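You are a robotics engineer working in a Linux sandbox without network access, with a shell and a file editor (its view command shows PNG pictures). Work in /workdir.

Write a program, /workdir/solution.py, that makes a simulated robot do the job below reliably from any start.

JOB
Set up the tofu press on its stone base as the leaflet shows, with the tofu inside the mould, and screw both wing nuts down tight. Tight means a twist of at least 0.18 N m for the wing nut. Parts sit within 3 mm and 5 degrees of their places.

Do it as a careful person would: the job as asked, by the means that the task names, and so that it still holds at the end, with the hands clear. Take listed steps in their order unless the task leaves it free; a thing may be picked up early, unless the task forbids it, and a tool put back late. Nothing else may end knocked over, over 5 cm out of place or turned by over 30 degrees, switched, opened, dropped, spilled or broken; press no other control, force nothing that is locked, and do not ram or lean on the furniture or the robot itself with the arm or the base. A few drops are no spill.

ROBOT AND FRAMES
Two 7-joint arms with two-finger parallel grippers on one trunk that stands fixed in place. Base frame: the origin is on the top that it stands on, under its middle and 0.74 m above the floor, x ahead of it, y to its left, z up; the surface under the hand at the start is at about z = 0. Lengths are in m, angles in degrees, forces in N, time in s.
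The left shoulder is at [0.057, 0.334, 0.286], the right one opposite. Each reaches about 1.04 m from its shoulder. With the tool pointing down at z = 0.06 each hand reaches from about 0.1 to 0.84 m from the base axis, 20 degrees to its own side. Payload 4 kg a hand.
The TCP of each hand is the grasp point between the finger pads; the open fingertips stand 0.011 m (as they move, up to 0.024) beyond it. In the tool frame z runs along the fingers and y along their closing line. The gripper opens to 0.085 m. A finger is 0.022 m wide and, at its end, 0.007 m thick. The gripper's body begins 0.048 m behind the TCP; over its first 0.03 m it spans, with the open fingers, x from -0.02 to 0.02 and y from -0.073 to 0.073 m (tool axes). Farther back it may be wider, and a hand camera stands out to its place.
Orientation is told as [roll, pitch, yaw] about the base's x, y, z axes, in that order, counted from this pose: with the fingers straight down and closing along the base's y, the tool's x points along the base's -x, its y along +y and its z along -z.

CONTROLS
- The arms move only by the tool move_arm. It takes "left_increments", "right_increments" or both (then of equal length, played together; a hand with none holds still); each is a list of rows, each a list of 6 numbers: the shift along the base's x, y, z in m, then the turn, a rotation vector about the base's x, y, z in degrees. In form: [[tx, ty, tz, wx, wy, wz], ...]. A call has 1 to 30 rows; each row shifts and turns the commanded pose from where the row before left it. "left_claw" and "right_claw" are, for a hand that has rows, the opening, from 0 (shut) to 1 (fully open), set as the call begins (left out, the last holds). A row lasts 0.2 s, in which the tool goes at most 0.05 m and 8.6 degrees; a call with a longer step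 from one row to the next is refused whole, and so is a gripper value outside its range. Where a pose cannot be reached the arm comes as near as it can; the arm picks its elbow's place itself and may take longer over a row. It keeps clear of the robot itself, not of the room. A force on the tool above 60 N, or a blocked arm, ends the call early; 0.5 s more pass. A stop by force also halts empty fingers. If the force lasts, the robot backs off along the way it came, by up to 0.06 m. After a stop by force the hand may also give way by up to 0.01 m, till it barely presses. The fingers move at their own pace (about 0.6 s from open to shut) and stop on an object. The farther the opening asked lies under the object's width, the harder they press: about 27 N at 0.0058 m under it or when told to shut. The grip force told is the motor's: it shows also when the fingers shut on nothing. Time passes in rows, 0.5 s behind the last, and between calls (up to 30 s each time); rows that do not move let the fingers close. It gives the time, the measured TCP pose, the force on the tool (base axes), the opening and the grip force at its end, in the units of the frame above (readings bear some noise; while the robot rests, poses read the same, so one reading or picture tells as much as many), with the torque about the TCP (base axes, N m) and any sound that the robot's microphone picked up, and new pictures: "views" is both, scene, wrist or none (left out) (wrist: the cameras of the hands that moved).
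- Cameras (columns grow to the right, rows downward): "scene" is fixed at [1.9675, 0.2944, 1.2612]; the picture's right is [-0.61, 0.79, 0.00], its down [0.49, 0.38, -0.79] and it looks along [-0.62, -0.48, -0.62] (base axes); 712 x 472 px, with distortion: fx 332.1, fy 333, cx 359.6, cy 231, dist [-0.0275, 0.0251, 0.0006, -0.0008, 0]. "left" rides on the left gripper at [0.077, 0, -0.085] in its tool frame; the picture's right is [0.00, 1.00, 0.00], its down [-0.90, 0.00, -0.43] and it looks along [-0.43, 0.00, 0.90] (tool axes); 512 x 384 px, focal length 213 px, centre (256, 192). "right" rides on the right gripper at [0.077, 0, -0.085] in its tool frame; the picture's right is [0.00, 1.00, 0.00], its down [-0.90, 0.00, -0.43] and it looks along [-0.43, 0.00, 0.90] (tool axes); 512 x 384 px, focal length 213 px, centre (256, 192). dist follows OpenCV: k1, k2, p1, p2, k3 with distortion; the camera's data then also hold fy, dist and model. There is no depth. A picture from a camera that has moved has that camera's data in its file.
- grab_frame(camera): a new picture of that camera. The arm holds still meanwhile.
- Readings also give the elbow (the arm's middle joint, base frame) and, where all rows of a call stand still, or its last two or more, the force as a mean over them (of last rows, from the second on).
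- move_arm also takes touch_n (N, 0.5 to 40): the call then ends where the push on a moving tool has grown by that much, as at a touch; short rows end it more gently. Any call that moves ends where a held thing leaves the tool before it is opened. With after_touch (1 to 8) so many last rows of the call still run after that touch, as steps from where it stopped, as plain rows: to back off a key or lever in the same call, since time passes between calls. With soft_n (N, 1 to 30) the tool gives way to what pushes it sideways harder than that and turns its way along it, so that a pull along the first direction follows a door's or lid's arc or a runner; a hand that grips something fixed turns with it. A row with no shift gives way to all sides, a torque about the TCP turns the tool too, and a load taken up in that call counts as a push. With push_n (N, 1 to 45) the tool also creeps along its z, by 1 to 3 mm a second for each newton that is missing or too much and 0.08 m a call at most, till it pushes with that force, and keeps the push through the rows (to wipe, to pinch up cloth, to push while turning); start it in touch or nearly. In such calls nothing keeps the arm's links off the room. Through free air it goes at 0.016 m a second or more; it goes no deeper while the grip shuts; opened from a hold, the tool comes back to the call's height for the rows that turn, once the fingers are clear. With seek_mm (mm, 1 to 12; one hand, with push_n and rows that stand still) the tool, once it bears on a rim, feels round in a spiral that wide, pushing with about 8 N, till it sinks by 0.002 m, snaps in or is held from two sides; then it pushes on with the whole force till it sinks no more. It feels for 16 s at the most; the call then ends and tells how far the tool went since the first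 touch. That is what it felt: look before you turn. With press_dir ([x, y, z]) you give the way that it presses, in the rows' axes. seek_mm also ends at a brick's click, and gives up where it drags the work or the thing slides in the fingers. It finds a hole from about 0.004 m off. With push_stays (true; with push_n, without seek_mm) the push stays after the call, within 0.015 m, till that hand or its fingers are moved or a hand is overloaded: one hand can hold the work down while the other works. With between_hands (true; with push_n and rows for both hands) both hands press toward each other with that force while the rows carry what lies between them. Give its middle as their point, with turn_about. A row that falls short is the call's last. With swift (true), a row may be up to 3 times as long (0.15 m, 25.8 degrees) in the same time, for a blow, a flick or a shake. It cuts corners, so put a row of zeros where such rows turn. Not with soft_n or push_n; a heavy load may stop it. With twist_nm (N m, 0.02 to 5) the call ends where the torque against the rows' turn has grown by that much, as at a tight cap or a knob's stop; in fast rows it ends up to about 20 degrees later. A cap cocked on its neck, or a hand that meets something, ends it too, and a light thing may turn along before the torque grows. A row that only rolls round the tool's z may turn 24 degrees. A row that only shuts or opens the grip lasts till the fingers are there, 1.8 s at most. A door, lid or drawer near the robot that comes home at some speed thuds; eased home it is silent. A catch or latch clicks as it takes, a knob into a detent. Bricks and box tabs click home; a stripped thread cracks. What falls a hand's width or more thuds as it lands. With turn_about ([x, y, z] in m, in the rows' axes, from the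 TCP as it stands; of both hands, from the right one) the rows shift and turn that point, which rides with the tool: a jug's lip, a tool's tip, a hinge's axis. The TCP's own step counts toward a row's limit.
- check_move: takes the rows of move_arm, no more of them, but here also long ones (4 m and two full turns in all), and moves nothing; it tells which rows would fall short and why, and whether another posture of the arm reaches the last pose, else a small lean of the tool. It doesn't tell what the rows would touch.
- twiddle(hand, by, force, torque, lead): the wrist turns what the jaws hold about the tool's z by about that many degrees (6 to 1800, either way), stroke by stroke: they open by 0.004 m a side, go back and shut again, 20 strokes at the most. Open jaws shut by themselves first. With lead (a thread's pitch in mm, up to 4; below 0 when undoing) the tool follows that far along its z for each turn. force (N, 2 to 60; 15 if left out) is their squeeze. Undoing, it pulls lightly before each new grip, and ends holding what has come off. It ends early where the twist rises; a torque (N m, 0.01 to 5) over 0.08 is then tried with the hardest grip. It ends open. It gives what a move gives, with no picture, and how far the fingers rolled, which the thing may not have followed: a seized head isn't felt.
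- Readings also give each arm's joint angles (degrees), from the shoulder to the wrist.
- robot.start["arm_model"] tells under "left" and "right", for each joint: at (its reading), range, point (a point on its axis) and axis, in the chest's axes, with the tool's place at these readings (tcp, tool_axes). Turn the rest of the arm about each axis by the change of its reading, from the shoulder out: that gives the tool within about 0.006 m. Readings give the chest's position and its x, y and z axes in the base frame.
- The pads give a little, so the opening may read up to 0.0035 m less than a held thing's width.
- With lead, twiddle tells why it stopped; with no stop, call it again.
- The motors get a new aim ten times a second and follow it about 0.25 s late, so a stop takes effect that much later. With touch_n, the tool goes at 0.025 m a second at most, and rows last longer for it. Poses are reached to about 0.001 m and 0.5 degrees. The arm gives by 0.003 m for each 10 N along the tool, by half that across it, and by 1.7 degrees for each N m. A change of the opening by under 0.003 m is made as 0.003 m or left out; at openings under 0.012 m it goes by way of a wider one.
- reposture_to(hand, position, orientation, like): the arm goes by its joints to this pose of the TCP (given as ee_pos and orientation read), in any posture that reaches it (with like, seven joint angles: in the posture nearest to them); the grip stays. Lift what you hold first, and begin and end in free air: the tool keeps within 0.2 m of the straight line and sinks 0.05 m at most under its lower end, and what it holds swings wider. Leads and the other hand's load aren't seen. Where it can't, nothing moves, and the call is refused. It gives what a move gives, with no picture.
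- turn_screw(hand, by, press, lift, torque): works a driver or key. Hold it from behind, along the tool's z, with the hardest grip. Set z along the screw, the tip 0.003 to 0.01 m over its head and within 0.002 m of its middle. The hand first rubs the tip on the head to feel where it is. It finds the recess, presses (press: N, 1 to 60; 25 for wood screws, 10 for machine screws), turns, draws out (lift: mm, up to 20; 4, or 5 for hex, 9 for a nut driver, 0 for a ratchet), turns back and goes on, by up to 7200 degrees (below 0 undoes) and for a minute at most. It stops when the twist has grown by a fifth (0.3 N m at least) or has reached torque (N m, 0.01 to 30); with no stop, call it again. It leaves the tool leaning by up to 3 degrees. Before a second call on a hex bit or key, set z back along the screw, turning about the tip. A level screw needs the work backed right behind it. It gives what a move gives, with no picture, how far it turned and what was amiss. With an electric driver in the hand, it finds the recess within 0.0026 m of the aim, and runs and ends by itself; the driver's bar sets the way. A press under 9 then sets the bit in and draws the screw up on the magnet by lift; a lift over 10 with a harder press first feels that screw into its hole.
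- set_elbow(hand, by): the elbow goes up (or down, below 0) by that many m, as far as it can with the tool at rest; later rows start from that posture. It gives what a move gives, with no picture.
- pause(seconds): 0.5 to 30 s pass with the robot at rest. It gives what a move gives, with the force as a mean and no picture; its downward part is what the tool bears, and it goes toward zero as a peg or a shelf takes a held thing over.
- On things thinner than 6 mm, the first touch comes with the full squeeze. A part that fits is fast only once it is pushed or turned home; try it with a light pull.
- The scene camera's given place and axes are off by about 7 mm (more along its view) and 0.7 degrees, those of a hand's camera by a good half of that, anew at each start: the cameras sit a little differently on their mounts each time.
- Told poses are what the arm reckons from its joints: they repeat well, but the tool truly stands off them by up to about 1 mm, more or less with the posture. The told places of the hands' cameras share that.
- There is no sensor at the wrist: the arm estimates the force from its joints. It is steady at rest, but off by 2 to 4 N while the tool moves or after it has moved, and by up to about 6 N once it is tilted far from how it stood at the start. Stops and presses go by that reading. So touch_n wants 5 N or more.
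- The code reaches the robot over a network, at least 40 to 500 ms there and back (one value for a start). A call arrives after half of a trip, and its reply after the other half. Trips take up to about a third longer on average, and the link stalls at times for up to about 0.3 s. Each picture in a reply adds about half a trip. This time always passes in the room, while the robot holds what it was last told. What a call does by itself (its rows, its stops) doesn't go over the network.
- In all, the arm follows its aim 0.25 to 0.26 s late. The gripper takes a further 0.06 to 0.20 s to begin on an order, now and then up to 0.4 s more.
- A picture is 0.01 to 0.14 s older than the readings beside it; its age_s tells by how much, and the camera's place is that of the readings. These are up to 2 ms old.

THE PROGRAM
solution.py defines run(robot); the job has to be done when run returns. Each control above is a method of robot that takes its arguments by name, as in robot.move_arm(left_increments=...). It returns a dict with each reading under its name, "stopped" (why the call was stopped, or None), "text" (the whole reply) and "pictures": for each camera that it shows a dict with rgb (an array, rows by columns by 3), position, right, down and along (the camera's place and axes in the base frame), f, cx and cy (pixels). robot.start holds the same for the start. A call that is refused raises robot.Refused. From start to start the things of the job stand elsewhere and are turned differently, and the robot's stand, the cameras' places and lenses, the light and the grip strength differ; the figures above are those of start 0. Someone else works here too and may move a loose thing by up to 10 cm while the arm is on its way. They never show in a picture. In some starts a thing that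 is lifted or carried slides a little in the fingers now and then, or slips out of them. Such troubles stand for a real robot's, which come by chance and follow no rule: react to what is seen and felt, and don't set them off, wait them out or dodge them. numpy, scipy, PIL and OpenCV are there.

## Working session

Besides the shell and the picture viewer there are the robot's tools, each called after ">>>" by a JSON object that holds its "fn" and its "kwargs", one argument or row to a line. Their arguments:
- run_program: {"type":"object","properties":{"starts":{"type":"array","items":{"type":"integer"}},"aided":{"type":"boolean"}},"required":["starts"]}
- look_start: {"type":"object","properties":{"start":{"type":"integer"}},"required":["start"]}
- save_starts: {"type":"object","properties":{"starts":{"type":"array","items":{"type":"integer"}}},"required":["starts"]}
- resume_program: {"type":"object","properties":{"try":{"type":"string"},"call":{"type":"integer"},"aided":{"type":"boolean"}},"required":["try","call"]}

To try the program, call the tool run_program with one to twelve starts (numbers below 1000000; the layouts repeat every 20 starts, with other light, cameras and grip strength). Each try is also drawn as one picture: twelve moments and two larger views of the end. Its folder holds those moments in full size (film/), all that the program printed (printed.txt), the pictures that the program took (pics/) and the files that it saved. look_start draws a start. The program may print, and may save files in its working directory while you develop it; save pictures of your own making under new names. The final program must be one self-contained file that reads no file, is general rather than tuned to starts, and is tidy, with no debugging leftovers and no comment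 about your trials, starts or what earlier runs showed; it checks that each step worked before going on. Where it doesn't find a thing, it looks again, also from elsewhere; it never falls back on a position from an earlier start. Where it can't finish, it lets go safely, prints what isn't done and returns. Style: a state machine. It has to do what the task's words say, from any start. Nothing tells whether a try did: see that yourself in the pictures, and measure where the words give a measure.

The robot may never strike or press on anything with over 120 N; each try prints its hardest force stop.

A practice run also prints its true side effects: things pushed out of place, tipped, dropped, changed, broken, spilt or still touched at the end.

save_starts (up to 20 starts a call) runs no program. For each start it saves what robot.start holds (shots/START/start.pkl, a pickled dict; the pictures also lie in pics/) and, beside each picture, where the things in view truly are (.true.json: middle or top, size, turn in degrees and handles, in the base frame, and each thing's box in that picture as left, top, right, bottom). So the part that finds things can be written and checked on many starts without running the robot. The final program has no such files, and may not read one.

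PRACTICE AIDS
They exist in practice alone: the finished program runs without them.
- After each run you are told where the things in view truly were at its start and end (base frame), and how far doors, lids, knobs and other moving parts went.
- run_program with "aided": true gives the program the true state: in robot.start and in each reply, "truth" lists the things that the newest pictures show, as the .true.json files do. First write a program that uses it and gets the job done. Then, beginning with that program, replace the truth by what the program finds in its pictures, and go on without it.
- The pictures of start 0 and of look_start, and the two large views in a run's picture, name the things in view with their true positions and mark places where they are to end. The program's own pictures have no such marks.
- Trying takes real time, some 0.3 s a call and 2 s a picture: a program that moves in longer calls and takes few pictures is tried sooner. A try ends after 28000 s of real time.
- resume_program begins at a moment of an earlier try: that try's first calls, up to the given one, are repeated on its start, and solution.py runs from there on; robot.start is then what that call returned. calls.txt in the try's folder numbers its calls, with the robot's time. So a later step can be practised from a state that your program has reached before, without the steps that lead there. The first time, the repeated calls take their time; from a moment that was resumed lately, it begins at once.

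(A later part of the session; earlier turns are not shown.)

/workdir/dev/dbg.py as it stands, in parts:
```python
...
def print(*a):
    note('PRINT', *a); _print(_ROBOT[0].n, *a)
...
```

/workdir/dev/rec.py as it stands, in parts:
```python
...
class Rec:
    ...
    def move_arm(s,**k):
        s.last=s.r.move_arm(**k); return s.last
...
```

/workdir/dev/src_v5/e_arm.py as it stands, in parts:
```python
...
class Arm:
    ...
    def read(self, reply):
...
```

```bash
cd /workdir && cat > dev/ed.py <<'E'
import os
def _p(p): return p if os.path.exists(p) else f'/workdir/src/{p}.py'
def sub(path, old, new):
    path=_p(path); s=open(path).read(); assert s.count(old)==1,(path,old,s.count(old)); open(path,'w').write(s.replace(old,new))
def between(path, a, b, new):
    path=_p(path); s=open(path).read(); i=s.index(a); j=s.index(b,i) if b else len(s); open(path,'w').write(s[:i]+new+s[j:])
E
python /tmp/e.py; python dev/t2.py 035_start16 035_start6 035_start3 035_start44
```

```text
035_start16 1.4s 84r 0.35/0.19>0.35/0.70=0.71 [ -2  -3   4  10 -10   0] | 108r 0.33/0.14>0.32/0.60=0.77 [-2 -2  3 -5 -8 -2] | 132r 0.35/0.20>0.34/0.73=0.73 [-2 -4  4  8 -6 -3] | 157r 0.34/0.33>0.36/0.67=0.67 [-2 -4  5 13 -5  0] | 182r 0.34/0.48>0.35/0.74=0.74 [-3 -3  4  4 -7 -4] | 213r 0.43/0.46>0.42/0.70=0.71 [-1 -5  3 14  0 -4] | 238r 0.39/0.28>0.40/0.76=0.76 [-2 -5  3 10 -6 -2] | 263r 0.39/0.19>0.39/0.76=0.75 [-2 -4  4  7 -5 -2] | 288r 0.36/0.63>0.36/0.65=0.68  | 336r 0.54/0.27>0.53/0.72=0.73 [-2 -3  4  7 -9 -2] | 361r 0.56/0.56>0.56/0.69=0.71 [-2 -4  3 12 -4 -4] | 446r 0.65/0.26>0.65/0.68=0.69 [ -2  -2   3  -2 -12   1] | 469r 0.64/0.29>0.64/0.65=0.66 [ -2  -2   4   0 -11   1] | 493r 0.69/0.48>0.70/0.72=0.72 [-2 -3  5  9 -7 -1] | 554l 0.68/0.40>0.69/0.64=0.73 [ 4  2 -2 -5 -2  8] | 598l 0.68/0.40>0.67/0.62=0.73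 [ 3  1 -2  1  0  4] | 627l 0.71/0.46>0.71/0.65=0.74 [ 3  2 -2 -1 -4  2] | 691l 0.79/0.70>0.79/0.69=0.75  | 761l 0.79/0.78>0.79/0.78=0.79  | 843r 0.69/0.33>0.69/0.74=0.72 [-2 -2  3  2 -6 -1] | 883r 0.74/0.36>0.73/0.74=0.75 [-1 -2  3  0 -8 -2] | 907r 0.66/0.73>0.67/0.73=0.74  | 918r 0.63/0.67>0.64/0.74=0.74  | 949r 0.65/0.73>0.67/0.75=0.75  | 999r 0.70/0.38>0.70/0.75=0.76 [-1 -2  3 -2 -8 -2] | 1037r 0.67/0.35>0.67/0.76=0.72 [-1 -2  3 -2 -8 -2] | 1070r 0.66/0.51>0.67/0.76=0.73 [-1 -3  5  7 -6 -3] | 1119l 0.52/0.52>0.51/0.78=0.76 [ 3  3 -1 -5 -2  5] | 1153l 0.53/0.62>0.54/0.78=0.78 [ 3  3 -1 -5 -3  7] | 1267l 0.53/0.74>0.54/0.78=0.76  | 1390r 0.81/0.17>0.81/0.69=0.79 [-1 -2  2 -8 -1 -4]
035_start6 1.1s 84r 0.23/0.73>0.23/0.73=0.74  | 131r 0.52/0.78>0.52/0.76=0.78  | 177l 0.72/0.76>0.72/0.76=0.76  | 246l 0.75/0.71>0.75/0.75=0.76 
035_start3 1.6s 83r 0.25/0.73>0.27/0.78=0.78  | 137r 0.52/0.82>0.52/0.82=0.81  | 186l 0.73/0.64>0.74/0.64=0.74  | 251l 0.75/0.65>0.75/0.64=0.71  | 397l 0.80/0.71>0.79/0.76=0.79  | 466l 0.85/0.69>0.85/0.76=0.80  | 534r 0.66/0.57>0.66/0.74=0.78 [ 1 -2  1  2 -2  0] | 582r 0.79/0.85>0.79/0.88=0.84  | 631l 0.58/0.84>0.59/0.84=0.85  | 705r 0.78/0.61>0.78/0.63=0.83  | 901l 0.77/0.72>0.77/0.73=0.83 
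035_start44 1.6s 112r 0.29/0.73>0.28/0.75=0.72  | 160r 0.53/0.76>0.53/0.76=0.79  | 210l 0.72/0.70>0.72/0.70=0.74  | 288l 0.73/0.58>0.73/0.58=0.75  | 371l 0.80/0.76>0.81/0.77=0.83  | 492l 0.72/0.80>0.72/0.82=0.78  | 577r 0.65/0.77>0.65/0.77=0.80  | 634r 0.75/0.84>0.76/0.84=0.82  | 687l 0.56/0.83>0.56/0.82=0.82  | 822r 0.69/0.79>0.68/0.80=0.79  | 998r 0.73/0.80>0.73/0.80=0.81 
```

```bash
cd /workdir && ./n 035_start16 875 922 "stray|stroke|twists|next_part|recover"; echo ...; ./n 035_start16 1115 1290 "stray|stroke|twists|next_part|recover|lower" | cut -c1-150; echo ...; ./n 035_start16 1330 1600 "stray|stroke|twists|next_part|recover|lower|slides" | cut -c1-150 | head -50
```

```text
 875 pick 0.84 [-0.58 0.21 0.59] 16.00 39.20 [-0.5 0.6 -1.1] T[0 0 0]/5
 877 carry pressing board
 881 spot [443 191 202] [0.08 -0.89 -0.46]
 881 lower pressing board
 883 slides [0.37 0.32 0.4 0.19]
 883 watch [0.37 0.45 0.52 0.43] chg [-1.9 1.1 6.4 0.3 -3.1 1.3] err [-1.2 0.9 33.4 2.1 2.6 -0.9] F -1 T[1 3 6]/0
 886 PRINT pressing board: the press is no longer where it was seen
 886 find_press pressing board
 899 carry pressing board
 905 spot [434 208 277] [0.13 -0.74 -0.66]
 905 lower pressing board
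 907 slides [0.31 0.35 0.4 0.31]
 907 watch [0.41 0.39 0.55 0.7] chg [1. -0.2 7.1 2.3 0.5 0.8] err [3.9 -1.7 32.9 1.6 -1.8 0.2] F -1 T[-1 3 13]/4
 907 PRINT pressing board: it is not seen between the fingers
 907 start_over pressing board
 911 carry pressing board
 916 spot [430 208 278] [0.13 -0.74 -0.66]
 916 lower pressing board
 918 watch [0.36 0.29 0.56 0.6] chg [0.3 -1.1 2. -1.3 -0. 0.6] err [-0.3 1.3 38. -0.6 0.4 -0.3] F -2 T[-1 3 14]/4
 918 PRINT pressing board: it is not seen between the fingers
 918 start_over pressing board
 922 carry pressing board
...
1117 spot [483 -134 226] [-0.23 0.86 -0.46]
1119 watch [0.59 0.54 0.4 0.48] chg [-1.7 0.3 -1.3 -0.4 0.7 0.1] err [-6. -0.1 57.8 -0.4 -0.1 -0.7] F -1 T[-1 0 1]/1
1122 watch [0.56 0.62 0.4 0.49] chg [-1.8 -0.2 -1.3 0.6 0.5 -0.1] err [-0.9 -0.1 39.6 0.4 -0. 0.3] F -2 T[0 0 0]/1
1125 watch [0.5 0.75 0.42 0.49] chg [-0.4 0.1 -0. 0.1 0.1 0.] err [-0.8 -0.3 37.1 0.3 -0.4 -0.2] F -1 T[0 1 0]/1
1128 watch [0.52 0.74 0.4 0.5] chg [-0.6 -0.1 -0.3 0.1 0.1 -0.] err [0.1 0.4 35.3 0.4 -0.4 -0.1] F -2 T[0 0 1]/1
1131 watch [0.55 0.82 0.42 0.48] chg [-0.2 0.1 0.3 0. -0.1 0.] err [-0.6 0. 34. 0.1 -0. -0.1] F -2 T[-1 1 0]/1
1134 PRINT crossbar: the press is no longer where it was seen
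1134 find_press crossbar
1147 carry crossbar
1151 spot [435 -132 226] [0.08 0.89 -0.46]
1153 watch [0.53 0.78 0.41 0.59] chg [0.5 -0.1 -0.6 -0.1 0.2 -0.1] err [-2.7 -1.1 57.6 -0.1 -0.3 -0.8] F -2 T[0 1 0]/0
1156 watch [0.56 0.76 0.4 0.61] chg [0.4 -0.1 -0.4 -0.2 0.1 -0.1] err [-0.3 0. 39.3 0.1 0.1 0.3] F -2 T[-1 0 0]/1
1159 watch [0.47 0.8 0.41 0.63] chg [-0. 0.1 0.6 0. 0. -0.] err [0.7 -0.4 36.8 0.1 0.1 0.2] F -2 T[-1 1 0]/1
1162 watch [0.49 0.79 0.41 0.64] chg [0.3 0. 0. 0. -0. -0.] err [0.2 0. 34. -0.2 -0.3 -0.3] F -2 T[-1 1 0]/0
1165 watch [0.49 0.73 0.4 0.63] chg [-0. -0.1 -0.4 0. -0.1 0.] err [0.3 0.3 33.5 0.1 0.1 0.3] F -2 T[0 0 1]/1
1168 watch [0.47 0.76 0.4 0.63] chg [-0.2 0. -0.1 -0.1 0. -0.] err [0. 0.3 33.7 0.1 0.1 0.2] F -2 T[-1 0 0]/1
1171 watch [0.47 0.79 0.41 0.63] chg [0. -0. 0.1 0.1 -0. -0.] err [-0.7 -0.4 33.5 0.2 0. -0.2] F -2 T[-1 0 0]/1
1174 watch [0.5 0.78 0.41 0.63] chg [0.1 0.1 0.4 0. 0.1 -0.] err [-0.1 0.1 33.5 -0.5 -0. -0.2] F -2 T[-1 0 0]/1
1177 watch [0.48 0.74 0.41 0.62] chg [-0.3 -0.1 -0.3 0.1 0. -0.] err [-0.2 0. 33.3 0.2 -0.1 0.2] F -2 T[0 0 0]/1
1180 watch [0.48 0.78 0.41 0.6] chg [-0. 0. 0.1 -0. -0.1 0.] err [-0.2 -0.2 33.5 -0. 0. -0.] F -2 T[0 0 1]/1
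1183 watch [0.47 0.77 0.4 0.64] chg [0.1 -0. -0.1 -0. 0.2 -0.] err [0.5 -0.6 32.6 -0.1 -0.4 0.] F 2 T[-1 0 1]/0
1186 watch [0.48 0.77 0.39 0.64] chg [0. -0. -0. 0. 0.1 -0.] err [0.6 -0.5 32.6 -0.3 -0.4 -0.] F 1 T[-1 0 1]/0
1189 watch [0.51 0.76 0.41 0.64] chg [0.2 -0. -0.4 -0.1 0.5 0.] err [-1.1 0.8 32.1 0.1 0.4 -0.1] F -2 T[-1 0 0]/1
1192 watch [0.53 0.77 0.4 0.64] chg [-0.1 -0. -0.2 -0.2 0.2 -0.] err [-1. 0.6 33. 0.1 0.5 0.] F -3 T[-1 0 0]/1
1195 watch [0.49 0.79 0.42 0.62] chg [-0.2 0.2 0.8 -0.2 0.1 -0.] err [1.5 -0.8 34.3 -0.3 -0.7 -0.] F -1 T[0 0 0]/0
1198 watch [0.51 0.75 0.42 0.65] chg [0.3 -0.1 -0.3 0.1 0.1 0.] err [-0. 0.5 32.7 0. -0.4 -0.] F -1 T[-1 0 0]/0
1201 watch [0.5 0.76 0.41 0.64] chg [-0.2 -0.1 -0.2 0. 0.1 -0.] err [0.4 0.3 32.7 0.1 -0.5 -0.] F 0 T[0 1 0]/0
1201 BLOCKED 33.64
1201 try_again crossbar
1204 watch [0.5 0.82 0.41 0.61] chg [0. 0.1 0.2 -0.2 -0. -0.] err [-0. 0.7 40.7 -0.1 -0.4 -0.] F -2 T[-1 0 1]/0
1207 watch [0.52 0.77 0.41 0.6] chg [-0.1 -0. -0.3 -0.2 0. 0.] err [0.6 0.1 39.3 0.2 -0. -0.] F -2 T[0 0 0]/1
1210 watch [0.5 0.8 0.42 0.63] chg [-0. -0. 0.1 0.1 0. -0.] err [-0.2 -0.2 36.1 -0.1 0.3 -0.] F -3 T[-1 0 0]/1
1213 watch [0.49 0.79 0.42 0.63] chg [0. 0. 0.1 0.1 -0. 0.] err [-0.6 -0.3 34.1 -0. -0.1 0.] F -2 T[-1 0 0]/1
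1216 watch [0.55 0.74 0.41 0.63] chg [-0.2 -0.1 -0.4 -0.1 0. -0.] err [0.1 0.5 33.8 -0.1 -0.1 0.] F -2 T[0 0 0]/1
1219 watch [0.55 0.77 0.41 0.63] chg [-0. -0. -0.1 -0. 0. 0.] err [0. 0.5 33.9 -0.1 -0.1 0.] F -2 T[0 0 0]/1
1222 watch [0.46 0.78 0.41 0.62] chg [-0.1 -0. 0.1 0.2 -0.1 0.] err [-0.5 -0.5 33.2 0. -0.3 -0.] F -1 T[0 0 0]/0
1225 watch [0.49 0.79 0.41 0.61] chg [-0. 0. 0.1 -0. 0.1 -0.] err [0.3 0. 33.6 -0.1 0.1 -0.] F 0 T[0 0 0]/1
1228 watch [0.45 0.77 0.41 0.63] chg [0.6 0.1 0.3 0. 0.4 -0.] err [0.7 -0.3 32.7 -0.1 -0.3 0.1] F 0 T[0 1 0]/0
1228 BLOCKED 33.40
1228 try_again crossbar
1229 stop: stopped in row 3 (left hand): it sank and bears again, or is held from two sides; the commanded pose is now the measured one
1229 SEEK [1.1 1.2 0.8]
1231 slides [0.38 0.5 0.32 0.4]
1231 watch [0.49 0.67 0.34 0.63] chg [0.6 0. 2.4 -0. 3.1 -0.] err [-3. 0.5 0.5 -0.2 -0.3 0.2] F 1 T[-1 0 1]/0
1234 watch [0.49 0.65 0.34 0.63] chg [-0.1 0. 0.1 -0. 0. 0.] err [-1.1 -0.6 0.6 -0.2 -0.3 0.1] F 3 T[-1 0 1]/0
1237 watch [0.56 0.64 0.35 0.62] chg [-0.3 0.1 0.5 -0. 0.2 -0.] err [-1.2 -0.7 0.4 -0.1 -0.3 0.1] F 6 T[-1 0 1]/0
1240 watch [0.56 0.59 0.36 0.62] chg [0. 0.2 0.1 -0.7 0.5 -0.1] err [-1.2 -0.8 0.3 -0.6 -0. -0.] F 11 T[-1 0 1]/0
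1240 release crossbar
1242 PRINT crossbar: the left hand did not reach its goal (out of reach)
1246 examine crossbar
1252 examine 0.79 [470.88 9.76 125.59] [-0.01 0.01 1.] T[-3 -1 2]/0
1252 plan crossbar
1252 plan [('left', 'fit', (8.0), 51, [470, 10, 119])]
1252 pick crossbar
1259 pick 0.79 [-0.2 0.12 -0.38] 28.00 38.50 [-0.1 3.6 -1.9] T[-2 -1 3]/0
1261 carry crossbar
1265 spot [495 -146 288] [-0.16 0.74 -0.65]
1267 watch [0.56 0.65 0.41 0.68] chg [-0.6 -0. -1.8 0.4 -0.1 0.3] err [0.2 -0.1 57.6 0.3 0.1 0.2] F -2 T[-1 0 1]/1
1270 watch [0.71 0.78 0.42 0.72] chg [-0. 0.1 -0.1 0.4 -0.1 0.1] err [0.1 -0.2 39.3 0.5 0.2 -0.3] F -1 T[-1 0 1]/1
1273 watch [0.79 0.77 0.42 0.7] chg [0.4 0.1 -0.1 0.1 -0.1 0.] err [-0.1 -0.7 37.1 -0.2 0.2 -0.3] F -2 T[-1 0 1]/1
1276 watch [0.8 0.77 0.41 0.71] chg [-0. 0.1 -0. -0.2 0. -0.] err [-0.3 -0.1 35. -0.2 0.2 0.1] F -2 T[-2 0 1]/1
1279 watch [0.79 0.78 0.41 0.71] chg [0.1 -0. 0. 0.2 0. -0.] err [-0.2 0. 33.5 0.3 -0.2 0.2] F -2 T[-2 0 1]/0
1282 watch [0.79 0.79 0.41 0.71] chg [-0. -0. -0.1 0.1 -0. -0.] err [-0.2 0.2 33.3 0.4 -0.1 0.2] F -2 T[-2 0 1]/0
1285 watch [0.78 0.79 0.41 0.71] chg [0.1 0. -0. -0. -0. -0.] err [-0.2 0.1 34.2 -0. 0.2 -0.3] F -2 T[-2 0 1]/1
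1288 watch [0.78 0.78 0.42 0.71] chg [0.1 0. -0. -0. -0. -0.] err [0.5 0.7 33.1 -0.4 -0.2 0.2] F -3 T[-2 0 1]/1
...
1330 watch [0.8 0.61 0.39 0.69] chg [-0.3 -0. 0.1 0.2 0. -0.] err [-0.6 0. 9.2 0.5 0. 0.1] F -4 T[-1 0 1]/1
1333 watch [0.79 0.59 0.38 0.68] chg [-0.3 -0.1 0.1 0.5 0.2 -0.] err [-0.8 -0.1 5.5 0.5 0.3 0.1] F -2 T[-1 0 2]/1
1336 watch [0.79 0.55 0.38 0.7] chg [0.2 -0.1 0.1 0.5 0.3 -0.1] err [-0.8 -0.1 0.1 0.4 -0.4 -0.3] F 1 T[-1 0 1]/2
1339 watch [0.8 0.57 0.36 0.7] chg [-0. -0.1 -0.1 0.4 0.3 -0.] err [-0.8 -0.4 -0.4 0.3 -0.6 -0.2] F 3 T[-1 0 2]/2
1342 watch [0.79 0.56 0.38 0.69] chg [-0.1 -0. -0. 0.3 0.8 0.] err [-0.8 -0.5 -0.6 0.4 -0.5 -0.] F 5 T[-2 1 2]/2
1342 release crossbar
1346 inspect crossbar
1352 INSPECT crossbar 0.77 [0.72 0.13 -0.87] [1.66 -0.22 0.08] T[-3 0 2]/0
1352 examine wing nut
1358 examine 0.46 [359.94 308.58 11.74] [0.15 0.99 0.01] T[-2 -2 2]/90
1358 plan wing nut
1358 plan [('left', 'pass on', 0, 35, [438, 264, 99]), ('right', 'fit', 0, 58, [375, -33, 140])]
1358 pick wing nut
1365 pick 0.43 [0.42 0.07 0.36] 19.60 38.50 [0.1 0.4 -1.2] T[-1 0 2]/90
1367 carry wing nut
1368 check: left hand would fall short: row 5, 6, 7, 8 (row 5: joint 4 at its end (1 is at the shoulder); short by 0.005 m and 22.0 degrees; another p
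1369 check: left hand would fall short: row 6, 7, 8, 9 (row 6: joint 4 at its end (1 is at the shoulder); short by 0.003 m and 6.0 degrees; another po
1372 take_over wing nut
1379 pick 0.45 [0.29 -0.49 0.08] 43.50 38.80 [0.8 1.7 -1.6] T[1 2 1]/26
1384 carry wing nut
1388 spot [393 108 237] [-0.23 -0.86 -0.46]
1390 watch [0.58 0.23 0.43 0.16] chg [0.3 -0.2 -0.5 0. 0.3 -0.1] err [2.7 -0.7 33.4 0.1 -0.4 0.6] F -1 T[0 1 0]/2
1393 watch [0.55 0.27 0.37 0.15] chg [0.6 -0.1 -0.4 -0.1 1.4 0.4] err [-0.3 -0.2 18.5 -0.8 -0.7 -0.] F -1 T[0 1 0]/1
1396 watch [0.55 0.34 0.37 0.19] chg [1.2 0. -1.3 -0.4 0.8 0.4] err [1. -0.5 16.7 -0.6 -0.3 -0.3] F -3 T[0 1 0]/1
1399 watch [0.5 0.37 0.38 0.17] chg [0.6 0.1 -0.7 -0.1 0.6 0.4] err [0.3 -0.2 14. -0.4 -0.5 -0.5] F -2 T[-1 1 -1]/1
1402 watch [0.49 0.27 0.37 0.2] chg [0.3 -0. -0.3 -0. 0.3 0.2] err [0.4 0. 12.9 -0.1 -0.2 -0.1] F -3 T[-1 1 0]/1
1405 watch [0.48 0.27 0.37 0.16] chg [0.1 -0. 0. 0. 0.3 0.1] err [0.5 0.1 13. -0.2 -0.4 -0.2] F -3 T[-1 1 0]/1
1408 watch [0.48 0.29 0.37 0.16] chg [0. -0.1 -0. 0. 0. -0.] err [-0. -0.5 11.5 0.2 -0.1 -0.2] F -1 T[-1 2 -1]/2
1411 watch [0.47 0.28 0.37 0.18] chg [0.1 0. -0.2 0.1 -0.2 0.2] err [0.5 0.2 12.8 0.2 -0. -0.3] F -2 T[-1 1 -1]/2
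1414 watch [0.47 0.26 0.36 0.18] chg [0.2 -0. -0.2 -0.2 0. -0.1] err [-0.2 -0.7 12.9 -0.3 0.4 0.3] F -3 T[-1 1 -1]/1
1417 watch [0.46 0.28 0.35 0.19] chg [0.1 0. -0.2 0.2 -0.1 0.2] err [0.1 0.6 13.1 -0.1 -0.4 -0.3] F -1 T[-1 2 -2]/1
1420 watch [0.48 0.35 0.36 0.19] chg [-0.1 -0.1 0.1 0. 0. 0.1] err [-0.4 -0.1 12.2 0.3 -0. 0.1] F -1 T[-1 1 -2]/2
1423 watch [0.45 0.27 0.37 0.19] chg [-0. -0.1 0.1 0.1 0.1 0.1] err [0.5 -0.5 11.6 0.3 -0.1 0.1] F -1 T[-1 1 -1]/2
1423 BLOCKED 11.65
1423 try_again wing nut
1426 watch [0.49 0.31 0.39 0.19] chg [0. -0. -0.2 0.3 -0.4 0.1] err [-0.4 0. 19.9 0.6 0. -0.] F -2 T[-1 1 -1]/2
1429 PRINT wing nut: the press is no longer where it was seen
1429 find_press wing nut
1441 carry wing nut
1443 stop: stopped in row 6 (right hand): the held thing left the tool; the commanded pose is now the measured one
1443 SOUND heard: thud
1443 PRINT wing nut: the right hand did not reach its goal (stopped in row 6 (right hand): the held thing left the tool; the commanded pose is now the
1445 look_nearby wing nut
1454 examine wing nut
1460 examine 0.67 [415.04 -488.92 8.31] [0.02 0.84 -0.54] T[0 0 0]/122
1460 plan wing nut
1460 nudge wing nut
1460 PRINT wing nut: no grip is free
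1460 examine wing nut
1466 examine 0.66 [414.93 -488.91 8.11] [0.02 0.84 -0.54] T[0 0 0]/122
```

```bash
cd /workdir && cat > solution.py <<'E'
def run(robot):
    print(robot.start['text'][:900])
    print(robot.move_arm(left_increments=[[0,0,0.055/6,0,0,0]]*6)['text'][:900])
    print(robot.move_arm(left_increments=[[0,0,0,0,0,0]]*2)['text'][:400])
E
```

```text
(no output)
```

>>> {"fn": "resume_program", "kwargs": {
  "try": "035_start6",
  "call": 304,
  "aided": true
}}

```text
start 6: the program ran to its end; ended at 426 s after 2 calls; force stops 0; side effects: none; picture: runs/036_start6/film.png
truly, at the start (base frame, m): stone press base middle [0.468, -0.024, 0.076], turned -92.0 degrees; drain board middle [0.57, -0.316, 0.019], turned 95.0 degrees; block of tofu middle [0.462, -0.375, 0.023], turned 95.0 degrees; pressing board middle [0.381, -0.381, 0.024], turned 95.0 degrees; round pressure block middle [0.467, -0.262, 0.023], turned 90.0 degrees; press crossbar middle [0.547, 0.369, 0.02], turned -175.0 degrees; long mould board middle [0.49, 0.23, 0.035], turned 90.0 degrees; short mould board middle [0.59, 0.23, 0.035], turned 90.0 degrees; long mould board middle [0.44, 0.23, 0.035], turned 90.0 degrees; short mould board middle [0.54, 0.23, 0.035], turned 90.0 degrees; wing nut middle [0.346, -0.295, 0.014], turned 165.0 degrees; wing nut middle [0.383, 0.167, 0.014], turned -29.0 degrees; mould board tray middle [0.475, 0.265, 0.009], turned 90.0 degrees; tofu tray middle [0.49, -0.323, 0.007], turned 95.0 degrees; tofu press leaflet middle [0.199, -0.037, 0.133], turned 89.0 degrees
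truly, at the end (base frame, m): stone press base middle [0.468, -0.024, 0.076], turned -92.0 degrees; drain board middle [0.467, -0.024, 0.036], turned 88.0 degrees; block of tofu middle [0.468, -0.023, 0.056], turned 88.0 degrees; pressing board middle [0.381, -0.381, 0.024], turned 95.0 degrees; round pressure block middle [0.467, -0.262, 0.023], turned 90.0 degrees; press crossbar middle [0.547, 0.369, 0.02], turned -175.0 degrees; long mould board middle [0.502, -0.026, 0.06], turned 88.0 degrees; short mould board middle [0.59, 0.23, 0.035], turned 90.0 degrees; long mould board middle [0.433, -0.023, 0.06], turned 88.0 degrees; short mould board middle [0.54, 0.23, 0.035], turned 90.0 degrees; wing nut middle [0.386, 0.166, 0.014], turned -29.0 degrees; tofu tray middle [0.49, -0.323, 0.007], turned 95.0 degrees; tofu press leaflet middle [0.199, -0.037, 0.133], turned 89.0 degrees; mould board tray middle [0.475, 0.265, 0.009], turned 90.0 degrees
time: 422.8
left_ee_pos: [0.5021, -0.0246, 0.1022]
left_orientation: [-2.1, 2.0, 87.9]
left_ft_force: [0.7, 0.8, 2.1]
left_mean force: [0.55, 0.93, 2.23]
left_moment: [-0.33, 0.17, 0.05]
left_grip_width: 0.0168
left_grasp_force: 0.0
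left_joint angles: [17.7, 50.7, -39.8, 79.5, 35.2, 59.3, 28.4]
left_elbow: [0.3701, 0.238, 0.5549]
right_ee_pos: [0.5319, -0.1745, 0.2251]
right_orientation: [0.3, -48.5, 99.6]
right_ft_force: [-2.0, -0.1, 1.2]
right_mean force: [-2.01, 0.0, 1.1]
right_moment: [-0.18, -0.69, -0.31]
right_grip_width: 0.085
right_grasp_force: 0.1
right_joint angles: [9.0, 40.6, 28.8, 88.1, -59.2, 90.6, -42.9]
right_elbow: [0.3341, -0.293, 0.6029]
left joints allow a turn about the tool's z of: [160.0, -270.0]
chest position: [-0.0002, -0.0, 0.2856]
chest axes: [[1.0, 0.0, 0.0], [0.0, 1.0, 0.0], [0.0, 0.0, 1.0]]
time: 424.6
left_ee_pos: [0.5023, -0.0247, 0.1518]
left_orientation: [-2.8, 1.7, 87.9]
left_ft_force: [-0.6, 0.7, 0.8]
left_moment: [-0.19, -0.05, -0.06]
left_grip_width: 0.0168
left_grasp_force: 0.1
left_joint angles: [17.7, 47.0, -41.1, 76.5, 32.9, 65.0, 30.1]
left_elbow: [0.3529, 0.2438, 0.576]
right_ee_pos: [0.5319, -0.1745, 0.2251]
right_orientation: [0.3, -48.5, 99.6]
right_ft_force: [-1.9, 0.0, 1.0]
right_moment: [-0.16, -0.67, -0.3]
right_grip_width: 0.085
right_grasp_force: 0.1
right_joint angles: [9.0, 40.6, 28.8, 88.1, -59.2, 90.6, -42.9]
right_elbow: [0.3341, -0.293, 0.6029]
left joints allow a turn about the tool's z of: [160.0, -260.0]
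chest position: [-0.0002, -0.0, 0.2856]
chest axes: [[1.0, 0.0, 0.0], [0.0, 1.0, 0.0], [0.0, 0.0, 1.0]]
time: 425.7
left_ee_pos: [0.5023, -0.0248, 0.1515]
left_orientation: [-2.8, 1.6, 87.9]
left_ft_force: [-0.6, 0.6, 0.7]
left_mean force: [-0.62, 0.6, 0.77]
left_moment: [-0.18, -0.06, -0.06]
left_grip_width: 0.0168
left_grasp_force: 0.2
left_joint angles: [17.7, 47.0, -41.1, 76.5, 32.9, 65.1, 30.1]
left_elbow: [0.3529, 0.2438, 0.576]
right_ee_pos: [0.5319, -0.1745, 0.2251]
right_orientation: [0.3,
```

```bash
cd /workdir && cat src/b_models.py | sed -n 1,127p
```

```text
# ---------------------------------------------------------------- the things of the job
# Each model has its origin under its middle, x along its length and z up as it is used.

SIGNS = (-1, 1)
STUD_X, STUD_TOP, SHOULDER, BAR_TOP, PITCH = 104, 153, 121, 135, 1.25
RECESS_FLOOR, PLATE_TOP, SLAT_TOP = 22, 8, 16
TRAY_FLOOR, TRAY_RIM = 5, 13
NUT_SPAN, NUT_ROLL, NUT_PITCH = 43.8, 18, 122
WING = [(7, 3), (14.5, 5.8), (21.8, 13.5), (21.6, 19.5), (19, 23), (12.5, 22), (7, 12.5)]


def model_base():
    solids = [box(span(250), span(150), (0, RECESS_FLOOR))]
    for end in SIGNS:
        solids += [box((85.5 * end, 125 * end), span(150), (RECESS_FLOOR, 28)),
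                   cylinder(20, (28, 29.5), STUD_X * end),
                   cylinder(14, (28, SHOULDER), STUD_X * end),
                   cylinder(8, (SHOULDER, STUD_TOP), STUD_X * end)]
        solids += [box((8.5 * end, 85.5 * end), (57.5 * side, 75 * side), (RECESS_FLOOR, 28)) for side in SIGNS]
    return Shape(solids, spacing=4)


def model_drain():
    solids = [box(span(168), span(112), (0, PLATE_TOP))]
    solids += [box(span(79), (40 * side, 53.7 * side), (PLATE_TOP, 28)) for side in SIGNS]
    solids += [box((75.2 * end, 83 * end), span(84), (PLATE_TOP, 20)) for end in SIGNS]
    solids += [box(span(11, 14.5 * slat), span(56), (PLATE_TOP, SLAT_TOP)) for slat in range(-3, 4)]
    return Shape(solids, spacing=4)


def model_lapped_board(length, slot, whole, slotted):
    """A mould board: whole and slotted are the heights of its plain and its slotted half."""
    solids = [box(span(length), span(10), whole), box(span(2 * slot[0]), span(10), slotted)]
    return Shape(solids + [box((slot[1] * end, length / 2 * end), span(10), slotted) for end in SIGNS])


@cache
def model_tofu(width=52):
    return Shape([box(span(93.4), span(width - 0.6), (0, 35.5))])


def model_nut():
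    hub = Solid([(*point, z) for diameter, z in ((17.6, 0), (15.5, 13)) for point in circle(diameter)])
    wings = [plate([(x * side, z) for x, z in WING], span(3)) for side in SIGNS]
    return Shape([hub] + wings, holes=[(8.4, 0, 13, 1), (8.4, 0, 0, -1)], spacing=1.5)


def model_tray():
    solids = [box(span(260), span(320), (0, TRAY_FLOOR))]
    for side in SIGNS:
        solids += [box((122 * side, 130 * side), span(320), (TRAY_FLOOR, TRAY_RIM)),
                   box(span(244), (152 * side, 160 * side), (TRAY_FLOOR, TRAY_RIM))]
    return Shape(solids, spacing=6, outline=box(span(260), span(320), (0, TRAY_RIM)))


def model_leaflet():
    profile = ((-97, 0), (-91, 0), (58, 265), (52, 265))
    return Shape([Solid([(x, y, z) for x in span(420) for y, z in profile])], spacing=8)


MODELS = {
    "base": model_base,
    "drain board": model_drain,
    "tofu": model_tofu,
    "long board": lambda: model_lapped_board(148, (49.2, 60.8), (0, 30), (30, 60)),
    "short board": lambda: model_lapped_board(106, (28.3, 39.7), (30.5, 60), (0, 30.5)),
    "pressing board": lambda: Shape([box(span(97), span(55), (0, 10)), cylinder(15, (10, 37))]),
    "block": lambda: Shape([cylinder(42, (0, 36))], holes=[(17, 0, 36, 1), (17, 0, 0, -1)]),
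    "crossbar": lambda: Shape([box(span(236), span(28), (0, 14))],
                              holes=[(9.2, STUD_X * end, z, up) for end in SIGNS for z, up in ((14, 1), (0, -1))]),
    "wing nut": model_nut,
    "tray": model_tray,
    "leaflet": model_leaflet,
    "rack": lambda: Shape([box(span(64), span(28), (0, 12))], spacing=6),
    "trestle": lambda: Shape([box(span(12), span(48), (0, 8))], spacing=6),
    "surroundings": lambda: Shape([box(span(900), span(400), (0, 80))], spacing=30),
}


@cache
def model(kind):
    return MODELS[kind]()


class Thing:
    def __init__(self, kind, place=None, shape=None):
        self.kind = kind
        self.shape = shape or model(kind)
        self.pose = place
        self.failed_grips = []

    @property
    def centre(self):
        return apply(self.pose, self.shape.centre)


# ---------------------------------------------------------------- the hand, in its tool frame

FULL_OPENING = 85
TOOL_DOWN = np.diag([-1.0, 1.0, -1.0])
CAMERA_TILT = 25.47
CAMERA = pose((0.077, 0, -0.085), turn(Y, -CAMERA_TILT) @ turn(Z, 90))


def finger_reach(opening):
    """How far the fingertips stand beyond the TCP (mm): they swing forward on their links as they close."""
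    return np.sqrt(57.5 ** 2 - (opening / 2 - 5.5) ** 2) - 33


@cache
def hand_model(opening):
    """Camera, wrist, palm, links and fingers at an opening in whole mm."""
    tip, half = finger_reach(opening), opening / 2
    swing = (tip - 11) / 13.5
    profiles = [(22, [(half, tip), (half + 7, tip), (half + 7, tip - 38), (half, tip - 38)]),
                (14, [(half + 4, tip - 3), (half + 11, tip - 6), (half + 14, tip - 40), (half + 4, tip - 40)]),
                (39, [(half + 2, tip - 41), (half + 9, tip - 38), (half + 14, tip - 44), (20, -82), (8, -78)]),
                (27, [(half + 8, tip - 44), (half + 30, tip - 46), (69 - 7 * swing, 24 * swing - 88), (31, -90)])]
    solids = [box((30, 105), span(56), (-135, -72)),
              Solid([(*point, z) for point in circle(120, sides=8) for z in (-150, -370)]),
              box(span(76), span(84), (-150, -76)),
              box(span(32), span(84), (-78, -50))]
    solids += [Solid([(x, y * side, z) for x in span(width) for y, z in profile])
               for width, profile in profiles for side in SIGNS]
    return Shape(solids, spacing=6)
```

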